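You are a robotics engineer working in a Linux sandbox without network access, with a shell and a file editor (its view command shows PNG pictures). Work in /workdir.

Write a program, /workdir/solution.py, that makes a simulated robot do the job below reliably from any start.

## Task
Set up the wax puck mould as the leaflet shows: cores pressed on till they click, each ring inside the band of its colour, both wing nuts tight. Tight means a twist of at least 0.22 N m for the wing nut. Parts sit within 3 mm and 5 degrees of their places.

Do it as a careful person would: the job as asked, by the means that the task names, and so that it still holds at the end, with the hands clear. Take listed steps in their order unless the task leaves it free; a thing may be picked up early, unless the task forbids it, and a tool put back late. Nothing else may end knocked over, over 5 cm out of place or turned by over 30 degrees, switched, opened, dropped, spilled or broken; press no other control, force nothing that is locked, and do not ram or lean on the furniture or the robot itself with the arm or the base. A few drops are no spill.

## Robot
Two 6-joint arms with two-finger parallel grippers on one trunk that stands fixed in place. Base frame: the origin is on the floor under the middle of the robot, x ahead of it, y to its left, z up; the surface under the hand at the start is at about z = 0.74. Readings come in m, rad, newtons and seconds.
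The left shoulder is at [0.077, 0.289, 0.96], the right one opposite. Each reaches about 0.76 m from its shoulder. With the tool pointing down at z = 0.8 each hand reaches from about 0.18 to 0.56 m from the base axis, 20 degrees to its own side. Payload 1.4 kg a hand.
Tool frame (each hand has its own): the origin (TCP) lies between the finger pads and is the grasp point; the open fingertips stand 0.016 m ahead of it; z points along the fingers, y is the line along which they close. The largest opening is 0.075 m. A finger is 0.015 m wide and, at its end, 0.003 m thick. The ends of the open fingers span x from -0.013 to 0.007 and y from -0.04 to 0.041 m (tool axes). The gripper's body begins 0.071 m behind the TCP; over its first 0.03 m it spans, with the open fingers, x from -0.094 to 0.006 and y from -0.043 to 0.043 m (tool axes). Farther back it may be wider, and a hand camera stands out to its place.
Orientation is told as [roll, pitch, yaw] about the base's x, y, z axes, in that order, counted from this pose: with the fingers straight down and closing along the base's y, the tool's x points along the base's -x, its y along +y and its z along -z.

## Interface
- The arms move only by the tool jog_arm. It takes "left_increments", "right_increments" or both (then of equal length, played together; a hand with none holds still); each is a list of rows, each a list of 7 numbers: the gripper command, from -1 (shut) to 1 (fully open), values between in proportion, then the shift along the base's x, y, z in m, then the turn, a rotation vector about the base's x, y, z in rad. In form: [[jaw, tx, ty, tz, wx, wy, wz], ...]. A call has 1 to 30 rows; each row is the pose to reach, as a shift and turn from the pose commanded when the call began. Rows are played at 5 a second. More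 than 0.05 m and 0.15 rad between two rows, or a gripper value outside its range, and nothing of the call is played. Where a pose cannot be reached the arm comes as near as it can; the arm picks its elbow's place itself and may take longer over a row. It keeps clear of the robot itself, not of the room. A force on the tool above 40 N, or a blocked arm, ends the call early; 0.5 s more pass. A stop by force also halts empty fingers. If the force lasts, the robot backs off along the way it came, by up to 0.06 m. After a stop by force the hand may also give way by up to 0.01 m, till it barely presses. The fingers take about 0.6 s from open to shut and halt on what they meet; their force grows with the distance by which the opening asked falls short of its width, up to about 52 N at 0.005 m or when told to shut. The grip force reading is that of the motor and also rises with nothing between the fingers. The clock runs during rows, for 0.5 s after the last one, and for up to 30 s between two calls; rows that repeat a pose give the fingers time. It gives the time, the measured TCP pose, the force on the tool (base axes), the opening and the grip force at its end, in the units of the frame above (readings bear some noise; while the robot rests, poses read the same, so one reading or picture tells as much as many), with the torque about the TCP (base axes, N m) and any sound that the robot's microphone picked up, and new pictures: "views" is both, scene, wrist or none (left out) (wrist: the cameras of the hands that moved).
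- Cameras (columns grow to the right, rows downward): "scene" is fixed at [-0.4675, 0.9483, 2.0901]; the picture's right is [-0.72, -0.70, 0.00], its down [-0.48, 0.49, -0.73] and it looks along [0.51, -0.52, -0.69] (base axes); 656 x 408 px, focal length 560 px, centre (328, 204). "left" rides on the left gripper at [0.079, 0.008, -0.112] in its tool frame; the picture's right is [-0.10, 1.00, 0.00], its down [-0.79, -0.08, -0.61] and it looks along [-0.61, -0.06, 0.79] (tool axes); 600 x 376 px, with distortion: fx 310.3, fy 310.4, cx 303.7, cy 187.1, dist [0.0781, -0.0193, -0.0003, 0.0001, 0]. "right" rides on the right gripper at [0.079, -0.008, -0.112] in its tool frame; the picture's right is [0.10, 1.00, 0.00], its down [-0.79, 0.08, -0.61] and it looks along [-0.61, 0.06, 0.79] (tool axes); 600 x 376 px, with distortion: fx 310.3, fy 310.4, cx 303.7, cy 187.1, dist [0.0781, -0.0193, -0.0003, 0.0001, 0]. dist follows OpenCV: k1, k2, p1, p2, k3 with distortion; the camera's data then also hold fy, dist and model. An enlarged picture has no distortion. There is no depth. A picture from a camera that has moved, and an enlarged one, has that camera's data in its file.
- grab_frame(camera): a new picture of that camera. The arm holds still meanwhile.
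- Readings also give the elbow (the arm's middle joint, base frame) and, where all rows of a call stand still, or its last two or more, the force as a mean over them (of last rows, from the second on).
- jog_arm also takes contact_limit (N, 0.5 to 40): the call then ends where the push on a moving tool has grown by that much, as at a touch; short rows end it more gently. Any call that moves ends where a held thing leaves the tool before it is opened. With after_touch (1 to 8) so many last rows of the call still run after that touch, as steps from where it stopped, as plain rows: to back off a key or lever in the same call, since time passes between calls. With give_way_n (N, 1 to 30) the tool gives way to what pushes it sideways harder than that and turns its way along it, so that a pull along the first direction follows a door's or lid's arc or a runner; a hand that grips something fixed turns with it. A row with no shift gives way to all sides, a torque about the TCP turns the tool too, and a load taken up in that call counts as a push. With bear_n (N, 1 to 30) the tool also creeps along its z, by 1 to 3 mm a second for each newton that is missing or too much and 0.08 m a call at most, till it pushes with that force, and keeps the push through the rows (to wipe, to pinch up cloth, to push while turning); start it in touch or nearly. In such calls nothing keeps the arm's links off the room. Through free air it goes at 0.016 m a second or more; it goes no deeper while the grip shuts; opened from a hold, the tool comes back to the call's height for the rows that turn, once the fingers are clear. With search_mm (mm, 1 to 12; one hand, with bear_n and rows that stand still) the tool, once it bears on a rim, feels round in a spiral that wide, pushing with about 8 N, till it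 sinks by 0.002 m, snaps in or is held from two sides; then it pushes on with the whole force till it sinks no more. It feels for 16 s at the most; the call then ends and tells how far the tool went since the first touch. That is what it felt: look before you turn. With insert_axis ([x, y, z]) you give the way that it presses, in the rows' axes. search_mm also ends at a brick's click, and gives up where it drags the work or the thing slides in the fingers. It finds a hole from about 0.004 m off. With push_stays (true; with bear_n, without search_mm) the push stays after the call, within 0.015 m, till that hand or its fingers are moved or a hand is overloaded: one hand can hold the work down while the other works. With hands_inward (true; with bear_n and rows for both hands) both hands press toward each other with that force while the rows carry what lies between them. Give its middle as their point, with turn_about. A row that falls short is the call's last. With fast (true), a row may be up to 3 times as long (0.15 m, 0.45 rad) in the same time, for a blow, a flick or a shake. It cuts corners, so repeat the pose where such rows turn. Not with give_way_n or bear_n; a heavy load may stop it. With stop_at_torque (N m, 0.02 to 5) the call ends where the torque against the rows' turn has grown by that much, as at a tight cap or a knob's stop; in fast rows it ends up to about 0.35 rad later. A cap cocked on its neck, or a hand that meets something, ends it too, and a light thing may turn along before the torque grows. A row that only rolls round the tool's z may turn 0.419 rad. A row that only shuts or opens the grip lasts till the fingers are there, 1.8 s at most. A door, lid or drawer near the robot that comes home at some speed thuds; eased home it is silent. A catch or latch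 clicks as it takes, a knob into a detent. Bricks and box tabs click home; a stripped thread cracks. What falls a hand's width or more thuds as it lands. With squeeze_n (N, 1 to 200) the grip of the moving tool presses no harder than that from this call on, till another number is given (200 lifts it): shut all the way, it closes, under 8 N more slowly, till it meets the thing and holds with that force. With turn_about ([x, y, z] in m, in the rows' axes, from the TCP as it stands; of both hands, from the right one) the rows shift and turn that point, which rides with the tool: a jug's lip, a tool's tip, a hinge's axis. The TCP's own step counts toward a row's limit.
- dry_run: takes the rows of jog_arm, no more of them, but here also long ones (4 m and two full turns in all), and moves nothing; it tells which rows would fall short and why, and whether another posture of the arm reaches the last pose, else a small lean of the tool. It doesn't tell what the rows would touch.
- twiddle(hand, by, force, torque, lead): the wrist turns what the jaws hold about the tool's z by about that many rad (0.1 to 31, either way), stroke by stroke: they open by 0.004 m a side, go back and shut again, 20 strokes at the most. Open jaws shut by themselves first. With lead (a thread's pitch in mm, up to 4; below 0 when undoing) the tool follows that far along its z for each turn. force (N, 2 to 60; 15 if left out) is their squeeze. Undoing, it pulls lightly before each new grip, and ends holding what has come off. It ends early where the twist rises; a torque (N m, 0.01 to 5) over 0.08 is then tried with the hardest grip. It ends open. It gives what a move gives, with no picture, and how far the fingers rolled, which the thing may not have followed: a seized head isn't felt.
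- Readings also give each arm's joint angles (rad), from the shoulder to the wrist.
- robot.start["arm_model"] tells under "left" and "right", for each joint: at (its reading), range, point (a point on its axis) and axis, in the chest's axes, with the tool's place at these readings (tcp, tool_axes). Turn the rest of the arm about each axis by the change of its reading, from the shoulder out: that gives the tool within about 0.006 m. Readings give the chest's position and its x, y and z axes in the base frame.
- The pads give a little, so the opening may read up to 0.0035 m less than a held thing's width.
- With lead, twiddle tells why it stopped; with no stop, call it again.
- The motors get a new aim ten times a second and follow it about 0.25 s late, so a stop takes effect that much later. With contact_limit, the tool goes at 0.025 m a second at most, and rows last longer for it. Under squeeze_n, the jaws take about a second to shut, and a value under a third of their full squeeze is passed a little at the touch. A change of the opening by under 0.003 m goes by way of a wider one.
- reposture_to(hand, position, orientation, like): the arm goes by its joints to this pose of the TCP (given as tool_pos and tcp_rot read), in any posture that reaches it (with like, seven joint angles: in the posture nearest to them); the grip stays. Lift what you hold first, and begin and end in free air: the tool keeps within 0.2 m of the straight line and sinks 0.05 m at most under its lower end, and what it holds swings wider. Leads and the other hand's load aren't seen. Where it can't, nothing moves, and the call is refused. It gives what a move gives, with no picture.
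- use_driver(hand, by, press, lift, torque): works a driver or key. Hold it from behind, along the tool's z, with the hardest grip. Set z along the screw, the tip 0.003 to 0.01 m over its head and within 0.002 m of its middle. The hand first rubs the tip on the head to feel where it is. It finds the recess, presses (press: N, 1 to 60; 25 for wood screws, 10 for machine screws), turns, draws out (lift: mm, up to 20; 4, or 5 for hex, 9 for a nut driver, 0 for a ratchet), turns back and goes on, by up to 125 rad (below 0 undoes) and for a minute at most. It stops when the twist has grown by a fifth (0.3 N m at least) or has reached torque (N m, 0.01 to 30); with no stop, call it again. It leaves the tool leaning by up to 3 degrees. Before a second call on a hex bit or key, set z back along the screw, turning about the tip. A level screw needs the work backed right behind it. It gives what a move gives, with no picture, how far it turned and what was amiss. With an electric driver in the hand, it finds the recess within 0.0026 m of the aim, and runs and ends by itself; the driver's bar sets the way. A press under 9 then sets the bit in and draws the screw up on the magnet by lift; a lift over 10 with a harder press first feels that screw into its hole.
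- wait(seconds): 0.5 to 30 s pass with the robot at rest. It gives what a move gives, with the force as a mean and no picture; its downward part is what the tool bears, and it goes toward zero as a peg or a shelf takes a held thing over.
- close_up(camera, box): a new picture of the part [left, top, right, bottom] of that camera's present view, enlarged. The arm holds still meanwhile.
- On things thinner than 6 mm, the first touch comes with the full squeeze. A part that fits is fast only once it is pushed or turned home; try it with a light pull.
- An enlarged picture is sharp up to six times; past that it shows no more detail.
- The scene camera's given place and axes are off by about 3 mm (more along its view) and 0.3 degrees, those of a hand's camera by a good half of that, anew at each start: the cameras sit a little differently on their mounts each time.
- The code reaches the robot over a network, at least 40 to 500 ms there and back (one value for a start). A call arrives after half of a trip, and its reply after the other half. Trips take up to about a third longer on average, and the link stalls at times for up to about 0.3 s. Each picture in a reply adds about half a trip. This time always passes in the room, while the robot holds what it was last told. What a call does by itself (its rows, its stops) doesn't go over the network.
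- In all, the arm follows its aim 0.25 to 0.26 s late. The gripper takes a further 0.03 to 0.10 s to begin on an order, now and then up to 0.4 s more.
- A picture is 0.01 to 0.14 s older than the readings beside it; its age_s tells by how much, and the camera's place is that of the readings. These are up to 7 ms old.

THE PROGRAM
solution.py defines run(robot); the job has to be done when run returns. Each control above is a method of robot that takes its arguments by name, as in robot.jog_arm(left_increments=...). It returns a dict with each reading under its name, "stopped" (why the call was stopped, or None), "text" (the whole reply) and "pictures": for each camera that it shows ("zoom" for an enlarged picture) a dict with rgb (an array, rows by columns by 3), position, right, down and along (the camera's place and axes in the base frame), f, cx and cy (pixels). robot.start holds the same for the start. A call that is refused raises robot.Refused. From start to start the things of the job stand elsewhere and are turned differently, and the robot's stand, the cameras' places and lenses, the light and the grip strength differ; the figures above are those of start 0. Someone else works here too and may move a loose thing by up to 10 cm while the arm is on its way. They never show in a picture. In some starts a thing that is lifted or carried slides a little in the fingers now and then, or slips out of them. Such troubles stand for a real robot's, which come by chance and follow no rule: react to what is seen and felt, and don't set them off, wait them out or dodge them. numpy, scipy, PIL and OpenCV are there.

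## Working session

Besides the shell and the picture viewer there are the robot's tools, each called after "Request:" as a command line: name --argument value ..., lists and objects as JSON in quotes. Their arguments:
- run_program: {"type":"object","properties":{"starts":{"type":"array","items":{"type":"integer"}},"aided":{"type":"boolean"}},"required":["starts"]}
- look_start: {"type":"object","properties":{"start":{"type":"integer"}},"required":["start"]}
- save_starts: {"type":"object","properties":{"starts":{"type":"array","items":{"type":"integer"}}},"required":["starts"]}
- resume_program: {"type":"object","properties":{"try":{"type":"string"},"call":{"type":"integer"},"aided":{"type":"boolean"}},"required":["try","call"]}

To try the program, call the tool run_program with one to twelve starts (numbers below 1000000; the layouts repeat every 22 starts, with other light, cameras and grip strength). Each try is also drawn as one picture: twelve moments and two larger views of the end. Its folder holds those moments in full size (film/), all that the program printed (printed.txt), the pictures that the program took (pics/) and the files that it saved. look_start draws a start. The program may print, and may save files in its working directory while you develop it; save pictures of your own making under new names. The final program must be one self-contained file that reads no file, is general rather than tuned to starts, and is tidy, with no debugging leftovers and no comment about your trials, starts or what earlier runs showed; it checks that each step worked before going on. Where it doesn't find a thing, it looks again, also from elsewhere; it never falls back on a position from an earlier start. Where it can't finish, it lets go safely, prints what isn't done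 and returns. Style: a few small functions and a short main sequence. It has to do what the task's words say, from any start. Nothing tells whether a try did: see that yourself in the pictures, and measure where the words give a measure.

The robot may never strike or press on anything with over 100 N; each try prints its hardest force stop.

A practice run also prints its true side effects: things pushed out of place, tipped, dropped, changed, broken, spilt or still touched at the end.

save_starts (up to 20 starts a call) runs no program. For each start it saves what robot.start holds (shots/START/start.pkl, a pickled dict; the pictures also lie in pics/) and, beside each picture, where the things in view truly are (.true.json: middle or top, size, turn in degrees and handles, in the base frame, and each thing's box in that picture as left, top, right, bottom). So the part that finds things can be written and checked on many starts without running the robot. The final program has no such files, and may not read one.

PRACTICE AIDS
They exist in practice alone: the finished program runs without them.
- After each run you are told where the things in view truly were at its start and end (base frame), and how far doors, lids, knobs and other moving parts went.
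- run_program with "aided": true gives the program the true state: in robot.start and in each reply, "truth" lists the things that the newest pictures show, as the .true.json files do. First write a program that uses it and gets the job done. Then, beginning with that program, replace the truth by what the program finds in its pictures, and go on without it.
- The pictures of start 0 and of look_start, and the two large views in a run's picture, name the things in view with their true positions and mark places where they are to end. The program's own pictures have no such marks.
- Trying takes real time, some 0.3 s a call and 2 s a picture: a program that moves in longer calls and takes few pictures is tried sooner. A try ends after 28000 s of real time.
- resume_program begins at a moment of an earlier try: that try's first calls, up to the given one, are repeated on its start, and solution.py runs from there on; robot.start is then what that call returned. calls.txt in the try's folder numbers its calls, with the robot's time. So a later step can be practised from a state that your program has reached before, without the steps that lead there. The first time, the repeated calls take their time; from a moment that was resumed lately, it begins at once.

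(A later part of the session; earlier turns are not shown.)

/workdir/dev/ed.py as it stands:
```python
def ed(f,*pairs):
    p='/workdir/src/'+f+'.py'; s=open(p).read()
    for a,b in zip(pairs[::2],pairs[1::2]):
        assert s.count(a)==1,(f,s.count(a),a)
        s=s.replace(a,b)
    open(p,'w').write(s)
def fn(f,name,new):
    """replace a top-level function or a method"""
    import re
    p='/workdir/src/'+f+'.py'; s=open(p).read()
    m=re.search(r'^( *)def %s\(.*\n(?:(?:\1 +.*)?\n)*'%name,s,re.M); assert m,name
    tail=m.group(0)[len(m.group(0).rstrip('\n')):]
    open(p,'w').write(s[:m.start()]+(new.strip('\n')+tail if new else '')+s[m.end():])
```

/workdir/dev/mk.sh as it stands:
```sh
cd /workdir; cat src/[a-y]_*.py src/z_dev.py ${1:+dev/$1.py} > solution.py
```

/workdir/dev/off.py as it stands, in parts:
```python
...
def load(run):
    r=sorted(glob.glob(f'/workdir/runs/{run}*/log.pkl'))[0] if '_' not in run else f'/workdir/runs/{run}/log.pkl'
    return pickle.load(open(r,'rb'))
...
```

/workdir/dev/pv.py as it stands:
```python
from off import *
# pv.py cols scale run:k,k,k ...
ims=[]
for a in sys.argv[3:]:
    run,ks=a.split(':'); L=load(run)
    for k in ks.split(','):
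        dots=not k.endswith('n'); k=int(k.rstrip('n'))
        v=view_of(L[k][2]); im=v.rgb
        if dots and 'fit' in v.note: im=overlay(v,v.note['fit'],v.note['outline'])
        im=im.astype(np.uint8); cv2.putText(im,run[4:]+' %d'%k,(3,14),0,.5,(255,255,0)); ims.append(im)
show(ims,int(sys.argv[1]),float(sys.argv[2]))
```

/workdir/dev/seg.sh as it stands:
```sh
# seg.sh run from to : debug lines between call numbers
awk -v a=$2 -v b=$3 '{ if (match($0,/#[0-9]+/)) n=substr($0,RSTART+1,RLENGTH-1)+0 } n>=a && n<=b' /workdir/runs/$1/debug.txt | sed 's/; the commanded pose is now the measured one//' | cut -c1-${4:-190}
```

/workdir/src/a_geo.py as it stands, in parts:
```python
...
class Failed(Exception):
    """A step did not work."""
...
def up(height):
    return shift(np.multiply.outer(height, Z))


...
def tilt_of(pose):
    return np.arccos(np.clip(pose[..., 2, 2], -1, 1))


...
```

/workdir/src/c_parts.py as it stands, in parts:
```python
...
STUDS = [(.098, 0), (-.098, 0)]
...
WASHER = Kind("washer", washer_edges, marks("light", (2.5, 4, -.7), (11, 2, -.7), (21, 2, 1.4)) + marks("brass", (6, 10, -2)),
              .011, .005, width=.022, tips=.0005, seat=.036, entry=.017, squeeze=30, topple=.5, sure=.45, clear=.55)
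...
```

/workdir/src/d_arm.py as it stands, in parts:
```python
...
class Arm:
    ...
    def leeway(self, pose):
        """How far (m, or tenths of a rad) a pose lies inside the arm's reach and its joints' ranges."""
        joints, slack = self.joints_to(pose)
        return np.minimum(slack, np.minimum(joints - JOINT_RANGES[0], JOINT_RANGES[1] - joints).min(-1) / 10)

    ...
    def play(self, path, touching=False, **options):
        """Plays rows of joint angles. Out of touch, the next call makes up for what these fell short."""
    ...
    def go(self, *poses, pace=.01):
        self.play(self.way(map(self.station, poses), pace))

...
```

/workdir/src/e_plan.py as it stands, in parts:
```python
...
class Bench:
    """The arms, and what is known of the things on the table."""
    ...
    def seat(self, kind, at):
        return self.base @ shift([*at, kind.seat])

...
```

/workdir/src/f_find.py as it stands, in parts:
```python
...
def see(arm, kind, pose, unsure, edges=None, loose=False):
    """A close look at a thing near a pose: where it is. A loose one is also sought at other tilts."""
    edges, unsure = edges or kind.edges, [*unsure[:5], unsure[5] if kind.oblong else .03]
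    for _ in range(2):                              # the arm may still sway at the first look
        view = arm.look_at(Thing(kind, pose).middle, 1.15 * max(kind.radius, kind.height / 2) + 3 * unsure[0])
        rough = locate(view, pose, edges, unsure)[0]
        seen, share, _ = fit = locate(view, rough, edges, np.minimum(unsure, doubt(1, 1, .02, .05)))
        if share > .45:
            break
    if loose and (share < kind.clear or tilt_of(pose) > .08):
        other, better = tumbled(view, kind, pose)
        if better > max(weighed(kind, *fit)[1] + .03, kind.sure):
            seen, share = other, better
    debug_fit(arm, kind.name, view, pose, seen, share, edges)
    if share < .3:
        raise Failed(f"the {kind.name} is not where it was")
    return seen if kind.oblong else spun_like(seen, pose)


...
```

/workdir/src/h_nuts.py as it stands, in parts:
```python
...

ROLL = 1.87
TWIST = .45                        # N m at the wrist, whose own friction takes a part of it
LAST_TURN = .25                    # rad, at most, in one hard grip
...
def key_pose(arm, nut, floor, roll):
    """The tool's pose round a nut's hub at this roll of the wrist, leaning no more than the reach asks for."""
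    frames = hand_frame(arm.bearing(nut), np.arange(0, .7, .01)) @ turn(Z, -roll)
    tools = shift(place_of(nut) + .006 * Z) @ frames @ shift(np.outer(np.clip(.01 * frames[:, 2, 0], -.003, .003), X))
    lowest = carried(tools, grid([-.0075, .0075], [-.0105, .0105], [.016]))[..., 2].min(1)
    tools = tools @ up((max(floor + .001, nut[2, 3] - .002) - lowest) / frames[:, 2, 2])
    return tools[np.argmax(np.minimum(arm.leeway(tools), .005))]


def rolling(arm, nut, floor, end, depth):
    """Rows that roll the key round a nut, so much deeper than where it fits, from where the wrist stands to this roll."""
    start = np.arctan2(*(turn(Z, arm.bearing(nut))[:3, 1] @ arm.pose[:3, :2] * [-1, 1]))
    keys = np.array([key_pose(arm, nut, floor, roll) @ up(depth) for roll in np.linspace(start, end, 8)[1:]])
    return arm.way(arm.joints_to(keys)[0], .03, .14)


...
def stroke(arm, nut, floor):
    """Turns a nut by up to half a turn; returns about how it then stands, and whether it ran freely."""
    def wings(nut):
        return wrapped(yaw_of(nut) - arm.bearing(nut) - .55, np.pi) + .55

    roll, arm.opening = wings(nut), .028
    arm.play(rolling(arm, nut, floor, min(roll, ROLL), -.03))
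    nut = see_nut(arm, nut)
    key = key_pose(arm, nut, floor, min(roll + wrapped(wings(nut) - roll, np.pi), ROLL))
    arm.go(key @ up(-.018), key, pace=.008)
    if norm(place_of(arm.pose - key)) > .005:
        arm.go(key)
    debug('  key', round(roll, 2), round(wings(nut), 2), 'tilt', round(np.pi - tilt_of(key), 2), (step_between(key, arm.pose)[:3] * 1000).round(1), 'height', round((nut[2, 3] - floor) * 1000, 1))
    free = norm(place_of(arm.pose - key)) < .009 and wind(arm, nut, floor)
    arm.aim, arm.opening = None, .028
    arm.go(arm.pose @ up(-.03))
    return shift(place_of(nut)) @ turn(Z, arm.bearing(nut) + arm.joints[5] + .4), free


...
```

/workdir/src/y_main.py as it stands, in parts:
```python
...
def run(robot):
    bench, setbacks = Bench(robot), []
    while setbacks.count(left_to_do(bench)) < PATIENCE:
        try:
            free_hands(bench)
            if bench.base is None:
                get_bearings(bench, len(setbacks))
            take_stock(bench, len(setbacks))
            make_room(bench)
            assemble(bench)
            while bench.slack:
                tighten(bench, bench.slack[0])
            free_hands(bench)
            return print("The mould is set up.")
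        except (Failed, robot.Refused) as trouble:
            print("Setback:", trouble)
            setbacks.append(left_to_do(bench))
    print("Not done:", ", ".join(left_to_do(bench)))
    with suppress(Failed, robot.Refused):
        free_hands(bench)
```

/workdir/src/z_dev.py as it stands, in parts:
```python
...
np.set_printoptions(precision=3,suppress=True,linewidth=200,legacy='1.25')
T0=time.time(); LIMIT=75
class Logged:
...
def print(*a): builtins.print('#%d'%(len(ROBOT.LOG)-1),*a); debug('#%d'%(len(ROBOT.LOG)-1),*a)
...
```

```bash
cd /workdir/dev; python3 - <<'E'
from ed import *
ed('h_nuts',"    return tools[np.argmax(np.minimum(arm.leeway(tools), .005))]","    return tools[np.argmax(np.minimum(arm.leeway(tools[:, None] @ up([0, -HOVER])).min(1), .005))]",
"ROLL = 1.87\n","ROLL = 1.87                        # rad that the wrist rolls to either side\nHOVER = .03                        # how far the key is drawn off the nut between strokes\n",
"roll, arm.opening = wings(nut), .028\n    arm.play(rolling(arm, nut, floor, min(roll, ROLL), -.03))","roll, arm.opening = wings(nut), .033\n    arm.play(rolling(arm, nut, floor, min(roll, ROLL), -HOVER))",
"    arm.aim, arm.opening = None, .028\n    arm.go(arm.pose @ up(-.03))","    arm.aim, arm.opening = None, .033\n    arm.go(arm.pose @ up(-HOVER))")
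E
sh seg.sh 037_start143 294 345 150; echo; sh seg.sh 037_start67 264 320 150; echo; sh seg.sh 037_start31 150 215 150
```

```text
  #294 see orange ring 0.86 [ 0.8 -0.6 -0.4  0.2  0.9 -0. ]
  seated [ 0.443 -0.147  0.119] 0.002
MOVE teal ring left (0.041, -0.04) cost 8.1 lean 0.98 [0.709 0.217 0.741] #294
  #296 see teal ring 0.74 [ 2.  -2.5  3.3 13.3 -3.7 -0.3]
  #303 see teal ring 0.79 [-0.1  1.  -0.1 12.7 -3.5  4.3]
  grasp miss [-0.288  1.244  0.587]
  #305 see teal ring 0.85 [-0.  -0.6  0.8  5.  -1.1 -2.2]
  #308 see teal ring 0.91 [-0.1  0.1  0.3  1.2  1.9 -0.5]
  #309 see mould 0.71 [ -1.8   2.3   1.5   1.7   0.1 -10.5]
  peck 0 [-0.8 -0.   0. ] [-0.9 -0.5 -6.8]
  pressed [ 0.151 -0.701 -0.026 -2.508 -4.949 -1.289]
  #316 see mould 0.65 [ 1.9 -1.6 -0.6 -0.8 -1.   5.9]
  #317 see teal ring 0.56 [-4.7  3.6  0.5  9.1 10.2 -0.3]
  seated [5.705 5.702 1.142] 0.015
#317 Setback: the teal ring does not sit in its place
teal ring [(0.83, [0.324, -0.03, 0.737]), (0.38, [0.685, -0.008, 0.753], 0.0)]
clamp plate [(0.6, [0.672, -0.341, 0.739])]
washer [(0.51, [0.521, -0.014, 0.738]), (0.5, [0.403, -0.25, 0.738])]
wing nut [(0.58, [0.465, -0.318, 0.736]), (0.57, [0.48, -0.222, 0.737])]
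MOVE teal ring right (0.041, -0.04) cost 6.8 lean 0.98 [ 0.685 -0.008  0.753] #344

  #264 see core 1.00 [  0.1   0.4   1.5  -6.7 -11.5   1.1]
  seated [-0.391  0.308  0.912] 0.011
MOVE orange ring left (0.041, 0.04) cost 1.0 lean 0.56 [0.565 0.598 0.745] #264
  #267 see orange ring 0.07 [ 4.6 -9.4 -1.3  0.5  1.4 -0. ]
#267 Setback: the orange ring is not where it was
orange ring [(0.38, [0.508, 0.292, 0.758], 0.88), (0.36, [0.281, 0.218, 0.74])]
teal ring [(0.82, [0.653, 0.319, 0.741]), (0.79, [0.252, 0.342, 0.741])]
clamp plate [(0.43, [0.587, -0.155, 0.736])]
washer [(0.54, [0.393, 0.117, 0.739]), (0.51, [0.389, -0.224, 0.733]), (0.29, [0.378, 0.096, 0.738])]
wing nut [(0.55, [0.73, -0.178, 0.739]), (0.44, [0.251, -0.228, 0.732])]
MOVE orange ring left (0.041, 0.04) cost 4.4 lean 0.91 [0.508 0.292 0.758] #294
  #297 see orange ring 0.31 [ 3.   4.1 -0.8 -0.7  4.1  7.4]
  #305 see orange ring 0.30 [ -0.8   0.5  -0.7   0.2   6.7 -10.8]
  grasp miss [-0.247  0.397  0.498]
#306 Setback: the orange ring is not in the hand
orange ring [(0.86, [0.481, 0.629, 0.747]), (0.81, [0.283, 0.222, 0.739])]
teal ring [(0.8, [0.654, 0.319, 0.741]), (0.44, [0.254, 0.346, 0.741])]
clamp plate [(0.59, [0.59, -0.155, 0.738])]
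washer [(0.53, [0.393, 0.123, 0.738]), (0.46, [0.39, -0.223, 0.736])]
wing nut [(0.5, [0.252, -0.226, 0.736]), (0.47, [0.73, -0.178, 0.739])]

  #150 see disc 0.98 [-1.1 -1.6  0.7 -1.5  4.2  0.2]
  seated [-0.508 -0.939  0.487] 0.003
MOVE core right (0.041, -0.04) cost 1.9 lean 0.77 [ 0.706 -0.247  0.742] #150
  #152 see core 0.71 [ -1.5   1.2   1.4  -0.7 -17.7   1.1]
  #156 see core 0.92 [ 0.2 -0.5 -0.3 -3.6  0.6  0.2]
  grasp miss [ 0.8    0.255 -0.519]
  #158 see core 0.81 [-0.5 -0.5  1.3 15.4 11.1 -0.7]
  #161 see core 0.90 [ -1.1  -0.4   0.3 -26.2  35.1   0.4]
  #162 see mould 0.75 [-0.7 -0.2  0.5  2.9 -0.3 -2.2]
  peck 0 [-0.8  0.   0. ] [ 1.6  1.2 -0.3]
  #165 see core 0.74 [  1.6   0.8  -1.  -24.1  54.4  -0. ]
  #166 see mould 0.90 [-1.1  0.8 -0.6 -2.7  2.2  3.3]
  peck 1 [-0.8  0.   0. ] [ 0.8 -0.4 -3.6]
#172 Setback: the core does not click
core [(0.9, [0.619, -0.3, 0.742]), (0.63, [0.5, -0.405, 0.741]), (0.54, [0.27, -0.331, 0.742]), (0.54, [0.485, -0.216, 0.768], 0.0), (0.39, [0.661, -0
orange ring [(0.85, [0.629, -0.085, 0.741]), (0.34, [0.553, 0.215, 0.74])]
teal ring [(0.86, [0.365, 0.264, 0.74]), (0.82, [0.644, 0.072, 0.739])]
clamp plate [(0.38, [0.637, -0.554, 0.742])]
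washer [(0.61, [0.631, -0.228, 0.739]), (0.55, [0.405, -0.522, 0.739])]
wing nut [(0.62, [0.447, -0.463, 0.739]), (0.56, [0.339, -0.535, 0.739])]
MOVE core right (-0.041, -0.04) cost 0.2 lean 0.00 [ 0.485 -0.216  0.768] #200
  #202 see core 1.00 [  2.   -0.4  -2.8  -5.3 -14.4   1.4]
  #207 see core 0.93 [  0.1   0.1  -1.   -6.2 -16.7   3.4]
  grasp miss [0.953 1.302 1.244]
  #209 see core 0.97 [ -0.1   0.1   0.4  20.4 -13.2  -2.2]
  #212 see core 0.85 [ 0.3  0.7 -0.8 -2.5 11.2 -0.1]
  #213 see mould 0.71 [-1.1  0.5 -0.2 -0.8 -3.1 -0.7]
  peck 0 [-0.8 -0.   0. ] [-1.3  0.1 -8.6]
```

```bash
cd /workdir/dev; python3 - <<'E'
from ed import *
ed('f_find',"    if share < .3:\n        raise Failed(f\"the {kind.name} is not where it was\")","    if share < max(.3, .75 * kind.sure * loose):\n        raise Failed(f\"the {kind.name} is not where it was\")")
E
python3 pv.py 3 0.8 037_start143:316,317,346,347 037_start67:297,305; sh seg.sh 037_start143 344 352 150
```

```text
MOVE teal ring right (0.041, -0.04) cost 6.8 lean 0.98 [ 0.685 -0.008  0.753] #344
  #346 see teal ring 0.57 [ 2.3 -2.9  3.5 -0.4  2.2  0.8]
  #347 see mould 0.52 [ 0.3  5.3  1.7  2.   1.6 -4.1]
  #348 see teal ring 0.57 [ 0.1  0.1  0.1  0.3  0.9 -0.2]
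  seated [-0.061  1.612  0.344] 0.002
MOVE teal ring right (-0.041, 0.04) cost 1.3 lean 0.63 [ 0.324 -0.03   0.737] #348
  #350 see teal ring 0.98 [-1.1  2.7  3.2  1.7 19.3 -2. ]
```

View /tmp/a.png

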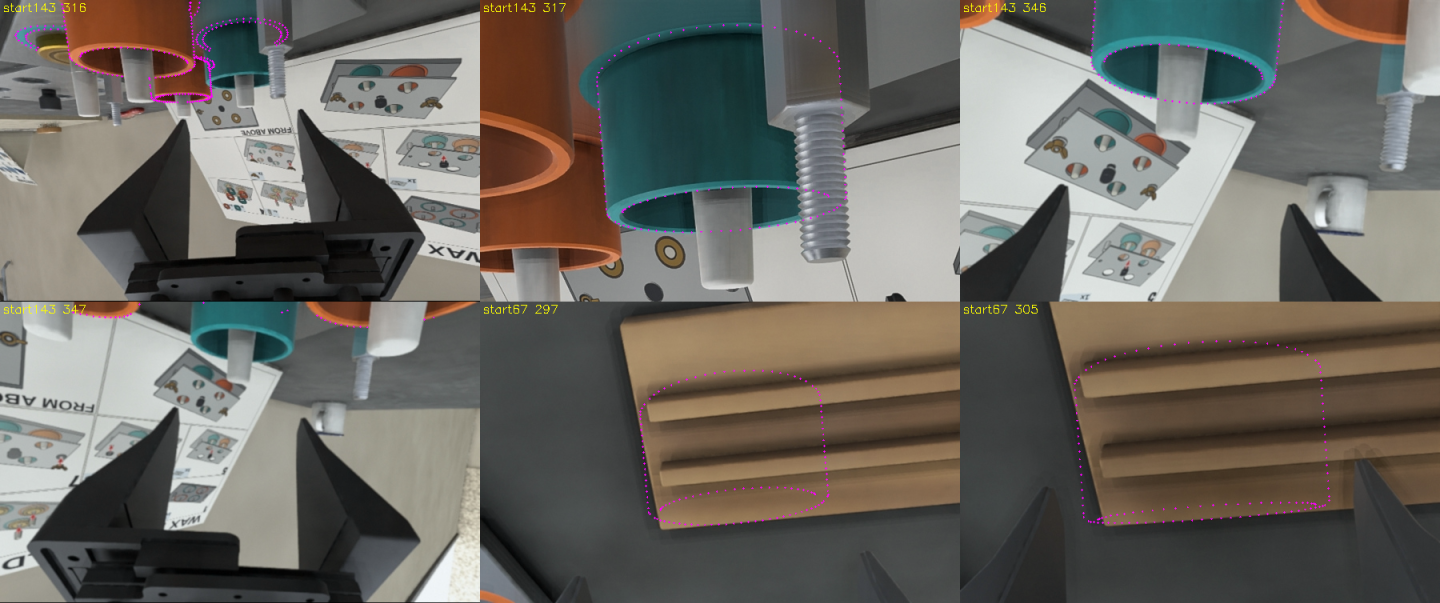

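```bash
cd /workdir/dev; python3 - <<'E'
from ed import *
ed('y_main',"        except (Failed, robot.Refused) as trouble:","        except (Failed, robot.Refused, ValueError) as trouble:")
ed('z_dev',"LIMIT=75","LIMIT=105")
E
cp -r /workdir/src /tmp/src_038; sh mk.sh; cat > /tmp/q6.py <<'E'
import sys; sys.path.insert(0,'/workdir/dev')
from off import *
debug=lambda *a:0
class R: pass
for run,k in (('037_start30',548),('037_start34',629),('037_start121',509),('037_start29',453)):
    L=load(run); st=pickle.loads(L[k][2]['note']['state']); r=R()
    r.start={**L[0][2],'pictures':{c:{**p,'rgb':cv2.imdecode(p['rgb'],1)} for c,p in L[0][2]['pics'].items()}}
    b=Bench(r)
    for a,s in zip(b.arms,st['arms']): vars(a).update(s)
    b.base=st['base']
    for at in STUDS:
        floor=b.seat(WASHER,at)@up(.005); arm=sorted(b.arms,key=lambda arm:-arm.side*floor[1,3])[0]
        t=time.time(); K=[key_pose(arm,floor@up(.004),floor[2,3],ro) for ro in np.linspace(-ROLL,ROLL,8)]
        print(run,at,np.array([np.pi-tilt_of(k) for k in K]),np.array([arm.leeway(k) for k in K])*1000,round(time.time()-t,2))
E
python3 /tmp/q6.py
```

```text
037_start30 (0.098, 0) [0.   0.04 0.12 0.16 0.16 0.12 0.04 0.  ] [22.16 10.63 10.15  8.16  8.15 10.13 10.6  24.05] 0.03
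037_start30 (-0.098, 0) [0.   0.09 0.16 0.21 0.21 0.17 0.09 0.01] [11.57 10.54  7.42  7.45  7.06  8.8   9.14 12.63] 0.03
037_start34 (0.098, 0) [0.13 0.21 0.3  0.34 0.34 0.3  0.21 0.13] [8.98 5.59 7.5  5.17 5.17 7.5  5.59 8.98] 0.03
037_start34 (-0.098, 0) [0.   0.   0.05 0.09 0.09 0.05 0.   0.  ] [30.3  18.58 10.91  9.06  9.06 10.89 18.55 23.25] 0.03
037_start121 (0.098, 0) [0.44 0.53 0.61 0.66 0.66 0.62 0.54 0.45] [5.58 5.34 5.12 5.72 5.51 7.08 7.06 7.32] 0.03
037_start121 (-0.098, 0) [0.38 0.47 0.55 0.6  0.6  0.55 0.47 0.38] [6.58 6.23 5.86 6.73 6.73 5.85 6.22 6.58] 0.03
037_start29 (0.098, 0) [0.   0.   0.   0.01 0.01 0.   0.   0.  ] [28.43 39.1  20.12 11.66 11.64 20.06 39.02 25.97] 0.03
037_start29 (-0.098, 0) [0. 0. 0. 0. 0. 0. 0. 0.] [33.8  86.39 84.61 82.79 82.78 84.57 83.94 31.36] 0.03
```

Request:
run_program --starts '[220,225,230,233,234,235,237,238,239,241,226]'

```text
start 220: the program ran to its end; ended at 1598 s after 731 calls; force stops 0; side effects: none; picture: runs/038_start220/film.png
truly, at the start (base frame, m): mould base middle [0.476, -0.057, 0.773], turned -91.0 degrees; stamp disc middle [0.458, 0.327, 0.762], turned -92.0 degrees; mould ring middle [0.605, 0.344, 0.755], turned 31.0 degrees; stamp disc middle [0.455, 0.261, 0.762], turned -92.0 degrees; mould ring middle [0.269, 0.225, 0.755], turned -76.0 degrees; stamp disc middle [0.452, 0.195, 0.762], turned -92.0 degrees; mould ring middle [0.54, 0.436, 0.755], turned 166.0 degrees; stamp disc middle [0.45, 0.129, 0.762], turned -92.0 degrees; mould ring middle [0.65, 0.049, 0.755], turned -89.0 degrees; clamp plate middle [0.634, -0.339, 0.756], turned 97.0 degrees; thick washer middle [0.502, -0.22, 0.742], turned -83.0 degrees; thick washer middle [0.233, -0.36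, 0.742], turned -47.0 degrees; mould core middle [0.408, -0.289, 0.76], turned -150.0 degrees; mould core middle [0.446, -0.414, 0.76], turned -94.0 degrees; mould core middle [0.634, -0.104, 0.76], turned 15.0 degrees; mould core middle [0.674, -0.124, 0.76], turned 113.0 degrees
truly, at the end (base frame, m): mould base middle [0.476, -0.057, 0.773], turned -91.0 degrees; stamp disc middle [0.517, -0.017, 0.758], turned -177.0 degrees; mould ring middle [0.436, -0.014, 0.769], turned -11.0 degrees; stamp disc middle [0.435, -0.097, 0.758], turned -71.0 degrees; mould ring middle [0.516, -0.017, 0.769], turned -106.0 degrees; stamp disc middle [0.437, -0.015, 0.758], turned -116.0 degrees; mould ring middle [0.435, -0.096, 0.769], turned 101.0 degrees; stamp disc middle [0.515, -0.098, 0.758], turned -113.0 degrees; mould ring middle [0.515, -0.099, 0.769], turned -93.0 degrees; clamp plate middle [0.476, -0.057, 0.801], turned 89.0 degrees; thick washer middle [0.479, 0.042, 0.792], turned -23.0 degrees; thick washer middle [0.475, -0.154, 0.792], turned 38.0 degrees; mould core middle [0.436, -0.097, 0.783], turned -128.0 degrees; mould core middle [0.437, -0.015, 0.783], turned -40.0 degrees; mould core middle [0.516, -0.099, 0.783], turned 12.0 degrees; mould core middle [0.517, -0.017, 0.783], turned 109.0 degrees
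#731 The mould is set up.

start 225: the program ran to its end; ended at 1749 s after 863 calls; force stops 0; side effects: none; picture: runs/038_start225/film.png
truly, at the start (base frame, m): mould base middle [0.545, 0.0, 0.773], turned -90.0 degrees; stamp disc middle [0.508, 0.398, 0.762], turned -80.0 degrees; mould ring middle [0.675, 0.292, 0.755], turned 28.0 degrees; stamp disc middle [0.52, 0.333, 0.762], turned -80.0 degrees; mould ring middle [0.694, 0.028, 0.755], turned 116.0 degrees; stamp disc middle [0.532, 0.268, 0.762], turned -80.0 degrees; mould ring middle [0.389, -0.025, 0.755], turned 59.0 degrees; stamp disc middle [0.544, 0.203, 0.762], turned -80.0 degrees; mould ring middle [0.372, 0.207, 0.755], turned 135.0 degrees; clamp plate middle [0.682, -0.293, 0.756], turned -92.0 degrees; thick washer middle [0.307, -0.035, 0.742], turned -172.0 degrees; thick washer middle [0.244, -0.169, 0.742], turned 151.0 degrees; mould core middle [0.517, -0.413, 0.76], turned 31.0 degrees; mould core middle [0.334, -0.248, 0.76], turned -14.0 degrees; mould core middle [0.564, -0.436, 0.76], turned 93.0 degrees; mould core middle [0.495, -0.29, 0.76], turned -48.0 degrees
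truly, at the end (base frame, m): mould base middle [0.545, 0.0, 0.773], turned -90.0 degrees; stamp disc middle [0.585, -0.041, 0.758], turned -63.0 degrees; mould ring middle [0.586, -0.042, 0.769], turned -3.0 degrees; stamp disc middle [0.584, 0.041, 0.758], turned -73.0 degrees; mould ring middle [0.504, -0.041, 0.769], turned 101.0 degrees; stamp disc middle [0.505, -0.041, 0.758], turned -68.0 degrees; mould ring middle [0.584, 0.041, 0.769], turned 75.0 degrees; stamp disc middle [0.504, 0.041, 0.758], turned -103.0 degrees; mould ring middle [0.504, 0.042, 0.769], turned 122.0 degrees; clamp plate middle [0.544, -0.001, 0.801], turned -90.0 degrees; thick washer middle [0.545, -0.098, 0.792], turned -179.0 degrees; thick washer middle [0.545, 0.097, 0.792], turned -123.0 degrees; mould core middle [0.585, 0.041, 0.783], turned 78.0 degrees; mould core middle [0.505, -0.041, 0.783], turned -14.0 degrees; mould core middle [0.585, -0.041, 0.783], turned 133.0 degrees; mould core middle [0.505, 0.041, 0.783], turned -7.0 degrees
#312 Setback: the teal ring is not in the hand
#340 Setback: a part or its place is out of reach
#863 The mould is set up.

start 230: the program ran to its end; ended at 1477 s after 700 calls; force stops 0; side effects: none; picture: runs/038_start230/film.png
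truly, at the start (base frame, m): mould base middle [0.434, -0.129, 0.773], turned 172.0 degrees; stamp disc middle [0.409, 0.235, 0.762], turned -111.0 degrees; mould ring middle [0.446, 0.375, 0.755], turned -153.0 degrees; stamp disc middle [0.385, 0.174, 0.762], turned -111.0 degrees; mould ring middle [0.524, 0.272, 0.755], turned 14.0 degrees; stamp disc middle [0.361, 0.112, 0.762], turned -111.0 degrees; mould ring middle [0.669, -0.086, 0.755], turned -30.0 degrees; stamp disc middle [0.337, 0.051, 0.762], turned -111.0 degrees; mould ring middle [0.653, 0.176, 0.755], turned 108.0 degrees; clamp plate middle [0.602, -0.348, 0.756], turned -90.0 degrees; thick washer middle [0.595, -0.076, 0.742], turned -129.0 degrees; thick washer middle [0.341, -0.308, 0.742], turned -68.0 degrees; mould core middle [0.587, -0.131, 0.76], turned -7.0 degrees; mould core middle [0.381, -0.278, 0.76], turned -155.0 degrees; mould core middle [0.565, -0.536, 0.76], turned -124.0 degrees; mould core middle [0.412, -0.401, 0.76], turned 24.0 degrees
truly, at the end (base frame, m): mould base middle [0.434, -0.129, 0.773], turned 172.0 degrees; stamp disc middle [0.399, -0.083, 0.758], turned -165.0 degrees; mould ring middle [0.388, -0.163, 0.769], turned 145.0 degrees; stamp disc middle [0.481, -0.095, 0.758], turned -136.0 degrees; stamp disc middle [0.469, -0.175, 0.758], turned -147.0 degrees; mould ring middle [0.468, -0.175, 0.769], turned -57.0 degrees; stamp disc middle [0.388, -0.163, 0.758], turned -159.0 degrees; mould ring middle [0.481, -0.095, 0.769], turned 74.0 degrees; clamp plate middle [0.433, -0.13, 0.801], turned -8.0 degrees; thick washer middle [0.532, -0.143, 0.792], turned 105.0 degrees; thick washer middle [0.337, -0.115, 0.792], turned 45.0 degrees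; mould core middle [0.469, -0.175, 0.783], turned 14.0 degrees; mould core middle [0.388, -0.163, 0.783], turned -132.0 degrees; mould core middle [0.48, -0.096, 0.783], turned -72.0 degrees; mould core middle [0.399, -0.084, 0.783], turned 71.0 degrees; wing nut middle [0.531, -0.143, 0.805], turned 9.0 degrees
#700 The mould is set up.

start 233: the program ran to its end; ended at 1663 s after 821 calls; force stops 0; side effects: none; picture: runs/038_start233/film.png
truly, at the start (base frame, m): mould base middle [0.494, -0.034, 0.773], turned -87.0 degrees; stamp disc middle [0.435, 0.358, 0.762], turned -94.0 degrees; mould ring middle [0.524, 0.346, 0.755], turned -165.0 degrees; stamp disc middle [0.431, 0.292, 0.762], turned -94.0 degrees; mould ring middle [0.653, 0.366, 0.755], turned 90.0 degrees; stamp disc middle [0.427, 0.227, 0.762], turned -94.0 degrees; mould ring middle [0.624, 0.256, 0.755], turned -146.0 degrees; stamp disc middle [0.423, 0.161, 0.762], turned -94.0 degrees; mould ring middle [0.397, 0.48, 0.755], turned 145.0 degrees; clamp plate middle [0.566, -0.305, 0.756], turned 90.0 degrees; thick washer middle [0.619, -0.05, 0.742], turned 65.0 degrees; mould core middle [0.419, -0.452, 0.76], turned 175.0 degrees; mould core middle [0.405, -0.302, 0.76], turned -43.0 degrees; mould core middle [0.518, -0.505, 0.76], turned 108.0 degrees; mould core middle [0.424, -0.373, 0.76], turned 20.0 degrees; wing nut middle [0.415, -0.236, 0.75], turned -141.0 degrees
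truly, at the end (base frame, m): mould base middle [0.494, -0.034, 0.773], turned -87.0 degrees; stamp disc middle [0.531, 0.009, 0.758], turned -137.0 degrees; mould ring middle [0.451, 0.005, 0.769], turned 177.0 degrees; stamp disc middle [0.455, -0.077, 0.758], turned 168.0 degrees; mould ring middle [0.531, 0.009, 0.769], turned 50.0 degrees; stamp disc middle [0.452, 0.005, 0.758], turned 145.0 degrees; mould ring middle [0.455, -0.076, 0.769], turned 177.0 degrees; stamp disc middle [0.535, -0.073, 0.758], turned -113.0 degrees; mould ring middle [0.535, -0.073, 0.769], turned 82.0 degrees; clamp plate middle [0.493, -0.035, 0.801], turned 93.0 degrees; thick washer middle [0.49, 0.063, 0.792], turned -174.0 degrees; thick washer middle [0.498, -0.133, 0.792], turned -119.0 degrees; mould core middle [0.536, -0.074, 0.783], turned -135.0 degrees; mould core middle [0.452, 0.005, 0.783], turned -2.0 degrees; mould core middle [0.532, 0.008, 0.783], turned 170.0 degrees; mould core middle [0.456, -0.077, 0.783], turned 60.0 degrees
#280 Setback: the orange ring is not where it was
#821 The mould is set up.

start 234: the program ran to its end; ended at 1755 s after 766 calls; force stops 0; side effects: none; picture: runs/038_start234/film.png
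truly, at the start (base frame, m): mould base middle [0.506, 0.05, 0.773], turned -99.0 degrees; stamp disc middle [0.406, 0.452, 0.762], turned -99.0 degrees; mould ring middle [0.65, 0.479, 0.755], turned 47.0 degrees; stamp disc middle [0.397, 0.387, 0.762], turned -99.0 degrees; mould ring middle [0.542, 0.595, 0.755], turned -18.0 degrees; stamp disc middle [0.387, 0.322, 0.762], turned -99.0 degrees; mould ring middle [0.527, 0.263, 0.755], turned -111.0 degrees; stamp disc middle [0.377, 0.256, 0.762], turned -99.0 degrees; mould ring middle [0.67, 0.061, 0.755], turned -19.0 degrees; clamp plate middle [0.589, -0.268, 0.756], turned -86.0 degrees; thick washer middle [0.343, 0.053, 0.742], turned 116.0 degrees; thick washer middle [0.441, -0.185, 0.742], turned 140.0 degrees; mould core middle [0.566, -0.107, 0.76], turned 51.0 degrees; mould core middle [0.395, -0.132, 0.76], turned 105.0 degrees; mould core middle [0.473, -0.119, 0.76], turned 129.0 degrees; mould core middle [0.388, -0.019, 0.76], turned 96.0 degrees
truly, at the end (base frame, m): mould base middle [0.506, 0.05, 0.773], turned -99.0 degrees; stamp disc middle [0.551, 0.084, 0.758], turned -148.0 degrees; mould ring middle [0.472, 0.097, 0.769], turned 5.0 degrees; stamp disc middle [0.538, 0.003, 0.758], turned 174.0 degrees; mould ring middle [0.551, 0.084, 0.769], turned -73.0 degrees; stamp disc middle [0.472, 0.097, 0.758], turned 169.0 degrees; mould ring middle [0.458, 0.016, 0.769], turned -148.0 degrees; stamp disc middle [0.459, 0.016, 0.758], turned 28.0 degrees; mould ring middle [0.538, 0.003, 0.769], turned -5.0 degrees; clamp plate middle [0.504, 0.049, 0.801], turned -100.0 degrees; thick washer middle [0.522, 0.147, 0.792], turned -30.0 degrees; thick washer middle [0.49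, -0.047, 0.792], turned -44.0 degrees; mould core middle [0.538, 0.003, 0.783], turned 60.0 degrees; mould core middle [0.552, 0.084, 0.783], turned 131.0 degrees; mould core middle [0.459, 0.016, 0.783], turned 150.0 degrees; mould core middle [0.473, 0.097, 0.783], turned 64.0 degrees
#766 The mould is set up.

start 235: the program ran to its end; ended at 1705 s after 811 calls; force stops 0; side effects: none; picture: runs/038_start235/film.png
truly, at the start (base frame, m): mould base middle [0.539, 0.002, 0.773], turned 105.0 degrees; stamp disc middle [0.449, 0.394, 0.762], turned -90.0 degrees; mould ring middle [0.265, 0.199, 0.755], turned 127.0 degrees; stamp disc middle [0.449, 0.328, 0.762], turned -90.0 degrees; mould ring middle [0.657, 0.324, 0.755], turned -21.0 degrees; stamp disc middle [0.449, 0.262, 0.762], turned -90.0 degrees; mould ring middle [0.611, 0.433, 0.755], turned 25.0 degrees; stamp disc middle [0.449, 0.196, 0.762], turned -90.0 degrees; mould ring middle [0.326, 0.081, 0.755], turned 43.0 degrees; clamp plate middle [0.59, -0.265, 0.756], turned -90.0 degrees; thick washer middle [0.45, -0.426, 0.742], turned 53.0 degrees; thick washer middle [0.366, -0.128, 0.742], turned -12.0 degrees; mould core middle [0.251, 0.114, 0.76], turned 75.0 degrees; mould core middle [0.338, 0.004, 0.76], turned -122.0 degrees; mould core middle [0.316, -0.124, 0.76], turned 95.0 degrees; mould core middle [0.392, -0.068, 0.76], turned -12.0 degrees
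truly, at the end (base frame, m): mould base middle [0.539, 0.002, 0.773], turned 105.0 degrees; stamp disc middle [0.511, -0.048, 0.758], turned -138.0 degrees; mould ring middle [0.51, -0.047, 0.769], turned -58.0 degrees; stamp disc middle [0.489, 0.031, 0.758], turned -103.0 degrees; mould ring middle [0.566, 0.053, 0.769], turned -16.0 degrees; stamp disc middle [0.566, 0.052, 0.758], turned -63.0 degrees; mould ring middle [0.489, 0.032, 0.769], turned 18.0 degrees; clamp plate middle [0.538, 0.002, 0.801], turned -75.0 degrees; thick washer middle [0.565, -0.092, 0.792], turned -37.0 degrees; thick washer middle [0.514, 0.096, 0.792], turned 15.0 degrees; mould core middle [0.511, -0.048, 0.783], turned 25.0 degrees; mould core middle [0.49, 0.031, 0.783], turned -112.0 degrees; mould core middle [0.567, 0.052, 0.783], turned 130.0 degrees; wing nut middle [0.513, 0.097, 0.805], turned -145.0 degrees; wing nut middle [0.565, -0.093, 0.805], turned -169.0 degrees; stamp board middle [0.449, 0.295, 0.749], turned -90.0 degrees
#811 The mould is set up.

start 237: the program ran to its end; ended at 1955 s after 839 calls; force stops 0; side effects: none; picture: runs/038_start237/film.png
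truly, at the start (base frame, m): mould base middle [0.437, 0.199, 0.773], turned 11.0 degrees; stamp disc middle [0.369, 0.587, 0.762], turned -76.0 degrees; mould ring middle [0.57, 0.657, 0.755], turned -23.0 degrees; stamp disc middle [0.385, 0.523, 0.762], turned -76.0 degrees; mould ring middle [0.671, 0.406, 0.755], turned -93.0 degrees; stamp disc middle [0.401, 0.459, 0.762], turned -76.0 degrees; mould ring middle [0.575, 0.474, 0.755], turned -151.0 degrees; stamp disc middle [0.418, 0.395, 0.762], turned -76.0 degrees; mould ring middle [0.545, 0.381, 0.755], turned -161.0 degrees; clamp plate middle [0.581, -0.06, 0.756], turned -91.0 degrees; thick washer middle [0.632, 0.24, 0.742], turned 2.0 degrees; thick washer middle [0.541, -0.216, 0.742], turned -96.0 degrees; mould core middle [0.409, -0.086, 0.76], turned 24.0 degrees; mould core middle [0.693, -0.085, 0.76], turned -78.0 degrees; mould core middle [0.397, 0.031, 0.76], turned 19.0 degrees; mould core middle [0.405, -0.19, 0.76], turned 116.0 degrees
truly, at the end (base frame, m): mould base middle [0.437, 0.199, 0.773], turned 11.0 degrees; stamp disc middle [0.485, 0.168, 0.758], turned 156.0 degrees; stamp disc middle [0.389, 0.23, 0.758], turned -116.0 degrees; stamp disc middle [0.469, 0.246, 0.758], turned -176.0 degrees; mould ring middle [0.484, 0.168, 0.769], turned 156.0 degrees; stamp disc middle [0.404, 0.152, 0.758], turned -115.0 degrees; clamp plate middle [0.436, 0.199, 0.801], turned 11.0 degrees; thick washer middle [0.534, 0.218, 0.792], turned 78.0 degrees; thick washer middle [0.341, 0.18, 0.792], turned 144.0 degrees; mould core middle [0.47, 0.246, 0.783], turned 70.0 degrees; mould core middle [0.485, 0.168, 0.783], turned -45.0 degrees; mould core middle [0.389, 0.23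, 0.783], turned 50.0 degrees; mould core middle [0.405, 0.152, 0.783], turned 158.0 degrees; wing nut middle [0.341, 0.18, 0.805], turned -133.0 degrees; wing nut middle [0.533, 0.218, 0.805], turned -11.0 degrees; stamp board middle [0.393, 0.491, 0.749], turned -76.0 degrees
#97 Setback: stopped in row 9 (left hand): the held thing left the tool; the commanded pose is now the measured one
#165 Setback: no loose disc is in sight
#469 Setback: stopped in row 10 (right hand): the held thing left the tool; the commanded pose is now the measured one
#839 The mould is set up.

start 238: the program ran to its end; ended at 1591 s after 749 calls; force stops 0; side effects: none; picture: runs/038_start238/film.png
truly, at the start (base frame, m): mould base middle [0.495, 0.1, 0.773], turned -90.0 degrees; stamp disc middle [0.448, 0.509, 0.762], turned -88.0 degrees; mould ring middle [0.572, 0.312, 0.755], turned -125.0 degrees; stamp disc middle [0.45, 0.443, 0.762], turned -88.0 degrees; mould ring middle [0.355, 0.343, 0.755], turned -179.0 degrees; stamp disc middle [0.453, 0.378, 0.762], turned -88.0 degrees; mould ring middle [0.61, 0.401, 0.755], turned -102.0 degrees; stamp disc middle [0.455, 0.312, 0.762], turned -88.0 degrees; mould ring middle [0.651, 0.192, 0.755], turned -149.0 degrees; clamp plate middle [0.603, -0.155, 0.756], turned -86.0 degrees; thick washer middle [0.432, -0.14, 0.742], turned 146.0 degrees; thick washer middle [0.364, 0.157, 0.742], turned 49.0 degrees; mould core middle [0.341, -0.309, 0.76], turned 31.0 degrees; mould core middle [0.483, -0.079, 0.76], turned -29.0 degrees; mould core middle [0.371, -0.091, 0.76], turned -83.0 degrees; mould core middle [0.367, -0.267, 0.76], turned -144.0 degrees
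truly, at the end (base frame, m): mould base middle [0.495, 0.1, 0.773], turned -90.0 degrees; stamp disc middle [0.535, 0.059, 0.758], turned -178.0 degrees; mould ring middle [0.454, 0.142, 0.769], turned -152.0 degrees; stamp disc middle [0.454, 0.059, 0.758], turned -155.0 degrees; mould ring middle [0.454, 0.059, 0.769], turned 146.0 degrees; stamp disc middle [0.535, 0.141, 0.758], turned -178.0 degrees; mould ring middle [0.534, 0.142, 0.769], turned -155.0 degrees; stamp disc middle [0.455, 0.141, 0.758], turned -153.0 degrees; mould ring middle [0.534, 0.059, 0.769], turned -155.0 degrees; clamp plate middle [0.494, 0.099, 0.801], turned -90.0 degrees; thick washer middle [0.496, 0.002, 0.792], turned -61.0 degrees; thick washer middle [0.496, 0.198, 0.792], turned 19.0 degrees; mould core middle [0.455, 0.059, 0.783], turned 79.0 degrees; mould core middle [0.535, 0.059, 0.783], turned 5.0 degrees; mould core middle [0.535, 0.141, 0.783], turned -49.0 degrees; mould core middle [0.455, 0.141, 0.783], turned -59.0 degrees
#334 Setback: the clamp plate is not where it was
#749 The mould is set up.

start 239: the program ran to its end; ended at 1619 s after 819 calls; force stops 0; side effects: none; picture: runs/038_start239/film.png
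truly, at the start (base frame, m): mould base middle [0.549, -0.176, 0.773], turned -89.0 degrees; stamp disc middle [0.5, 0.235, 0.762], turned -90.0 degrees; mould ring middle [0.711, 0.155, 0.755], turned -2.0 degrees; stamp disc middle [0.5, 0.169, 0.762], turned -90.0 degrees; mould ring middle [0.621, 0.341, 0.755], turned 101.0 degrees; stamp disc middle [0.5, 0.103, 0.762], turned -90.0 degrees; mould ring middle [0.728, -0.207, 0.755], turned 17.0 degrees; stamp disc middle [0.5, 0.037, 0.762], turned -90.0 degrees; mould ring middle [0.328, -0.099, 0.755], turned -93.0 degrees; clamp plate middle [0.636, -0.55, 0.756], turned 141.0 degrees; thick washer middle [0.371, -0.019, 0.742], turned -144.0 degrees; thick washer middle [0.472, -0.443, 0.742], turned -78.0 degrees; mould core middle [0.67, -0.049, 0.76], turned 3.0 degrees; mould core middle [0.31, -0.44, 0.76], turned 24.0 degrees; mould core middle [0.302, -0.261, 0.76], turned -69.0 degrees; mould core middle [0.378, -0.166, 0.76], turned -68.0 degrees
truly, at the end (base frame, m): mould base middle [0.549, -0.176, 0.773], turned -89.0 degrees; stamp disc middle [0.507, -0.136, 0.758], turned -123.0 degrees; mould ring middle [0.507, -0.135, 0.769], turned -34.0 degrees; stamp disc middle [0.509, -0.218, 0.758], turned -126.0 degrees; mould ring middle [0.588, -0.134, 0.769], turned 64.0 degrees; stamp disc middle [0.587, -0.134, 0.758], turned -105.0 degrees; mould ring middle [0.509, -0.218, 0.769], turned 2.0 degrees; stamp disc middle [0.589, -0.217, 0.758], turned -105.0 degrees; mould ring middle [0.588, -0.217, 0.769], turned -122.0 degrees; clamp plate middle [0.547, -0.176, 0.801], turned 91.0 degrees; thick washer middle [0.547, -0.078, 0.792], turned 161.0 degrees; mould core middle [0.588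, -0.135, 0.783], turned -14.0 degrees; mould core middle [0.509, -0.218, 0.783], turned 66.0 degrees; mould core middle [0.508, -0.136, 0.783], turned -145.0 degrees; mould core middle [0.589, -0.217, 0.783], turned -88.0 degrees; wing nut middle [0.547, -0.078, 0.805], turned -168.0 degrees
#819 The mould is set up.

start 241: the program ran to its end; ended at 1390 s after 692 calls; force stops 0; side effects: none; picture: runs/038_start241/film.png
truly, at the start (base frame, m): mould base middle [0.458, -0.043, 0.773], turned -90.0 degrees; stamp disc middle [0.334, 0.361, 0.762], turned -67.0 degrees; mould ring middle [0.622, 0.09, 0.755], turned 97.0 degrees; stamp disc middle [0.36, 0.3, 0.762], turned -67.0 degrees; mould ring middle [0.644, 0.243, 0.755], turned 49.0 degrees; stamp disc middle [0.386, 0.239, 0.762], turned -67.0 degrees; mould ring middle [0.545, 0.261, 0.755], turned 28.0 degrees; stamp disc middle [0.412, 0.179, 0.762], turned -67.0 degrees; mould ring middle [0.531, 0.162, 0.755], turned -17.0 degrees; clamp plate middle [0.632, -0.297, 0.756], turned -86.0 degrees; thick washer middle [0.278, -0.258, 0.742], turned -147.0 degrees; thick washer middle [0.66, -0.095, 0.742], turned -41.0 degrees; mould core middle [0.402, -0.479, 0.76], turned 59.0 degrees; mould core middle [0.581, 0.018, 0.76], turned -170.0 degrees; mould core middle [0.587, -0.118, 0.76], turned -109.0 degrees; mould core middle [0.489, -0.481, 0.76], turned -177.0 degrees
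truly, at the end (base frame, m): mould base middle [0.458, -0.043, 0.773], turned -90.0 degrees; stamp disc middle [0.418, -0.084, 0.758], turned -73.0 degrees; mould ring middle [0.498, -0.084, 0.769], turned 75.0 degrees; stamp disc middle [0.417, -0.002, 0.758], turned 164.0 degrees; mould ring middle [0.497, -0.001, 0.769], turned 21.0 degrees; stamp disc middle [0.498, -0.084, 0.758], turned -79.0 degrees; mould ring middle [0.418, -0.085, 0.769], turned -13.0 degrees; stamp disc middle [0.498, -0.002, 0.758], turned -84.0 degrees; mould ring middle [0.417, -0.002, 0.769], turned -28.0 degrees; clamp plate middle [0.457, -0.044, 0.801], turned -90.0 degrees; thick washer middle [0.459, -0.142, 0.792], turned -177.0 degrees; thick washer middle [0.458, 0.055, 0.792], turned 3.0 degrees; mould core middle [0.418, -0.085, 0.783], turned 117.0 degrees; mould core middle [0.498, -0.002, 0.783], turned -163.0 degrees; mould core middle [0.498, -0.084, 0.783], turned -112.0 degrees; mould core middle [0.418, -0.003, 0.783], turned -112.0 degrees
#692 The mould is set up.

start 226: the program ran to its end; ended at 1553 s after 816 calls; force stops 0; side effects: none; picture: runs/038_start226/film.png
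truly, at the start (base frame, m): mould base middle [0.559, -0.103, 0.773], turned 83.0 degrees; stamp disc middle [0.46, 0.289, 0.762], turned -90.0 degrees; mould ring middle [0.536, 0.447, 0.755], turned -159.0 degrees; stamp disc middle [0.46, 0.223, 0.762], turned -90.0 degrees; mould ring middle [0.271, -0.037, 0.755], turned 101.0 degrees; stamp disc middle [0.46, 0.157, 0.762], turned -90.0 degrees; mould ring middle [0.557, 0.129, 0.755], turned 145.0 degrees; stamp disc middle [0.46, 0.091, 0.762], turned -90.0 degrees; mould ring middle [0.618, 0.316, 0.755], turned -39.0 degrees; clamp plate middle [0.58, -0.442, 0.756], turned -1.0 degrees; thick washer middle [0.359, -0.151, 0.742], turned -8.0 degrees; thick washer middle [0.417, -0.481, 0.742], turned 115.0 degrees; mould core middle [0.438, -0.251, 0.76], turned 178.0 degrees; mould core middle [0.471, -0.26, 0.76], turned -178.0 degrees; mould core middle [0.32, -0.315, 0.76], turned 146.0 degrees; mould core middle [0.342, -0.359, 0.76], turned -117.0 degrees
truly, at the end (base frame, m): mould base middle [0.559, -0.103, 0.773], turned 83.0 degrees; stamp disc middle [0.514, -0.139, 0.758], turned -75.0 degrees; mould ring middle [0.593, -0.149, 0.769], turned 114.0 degrees; stamp disc middle [0.524, -0.057, 0.758], turned -116.0 degrees; mould ring middle [0.603, -0.067, 0.769], turned 62.0 degrees; stamp disc middle [0.603, -0.067, 0.758], turned -115.0 degrees; mould ring middle [0.515, -0.139, 0.769], turned 117.0 degrees; stamp disc middle [0.593, -0.148, 0.758], turned -113.0 degrees; mould ring middle [0.524, -0.057, 0.769], turned -82.0 degrees; clamp plate middle [0.558, -0.104, 0.801], turned 83.0 degrees; thick washer middle [0.548, -0.2, 0.792], turned -179.0 degrees; thick washer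 middle [0.572, -0.005, 0.792], turned 143.0 degrees; mould core middle [0.604, -0.067, 0.783], turned -155.0 degrees; mould core middle [0.594, -0.148, 0.783], turned -167.0 degrees; mould core middle [0.524, -0.057, 0.783], turned -114.0 degrees; mould core middle [0.515, -0.139, 0.783], turned -81.0 degrees
#816 The mould is set up.
```

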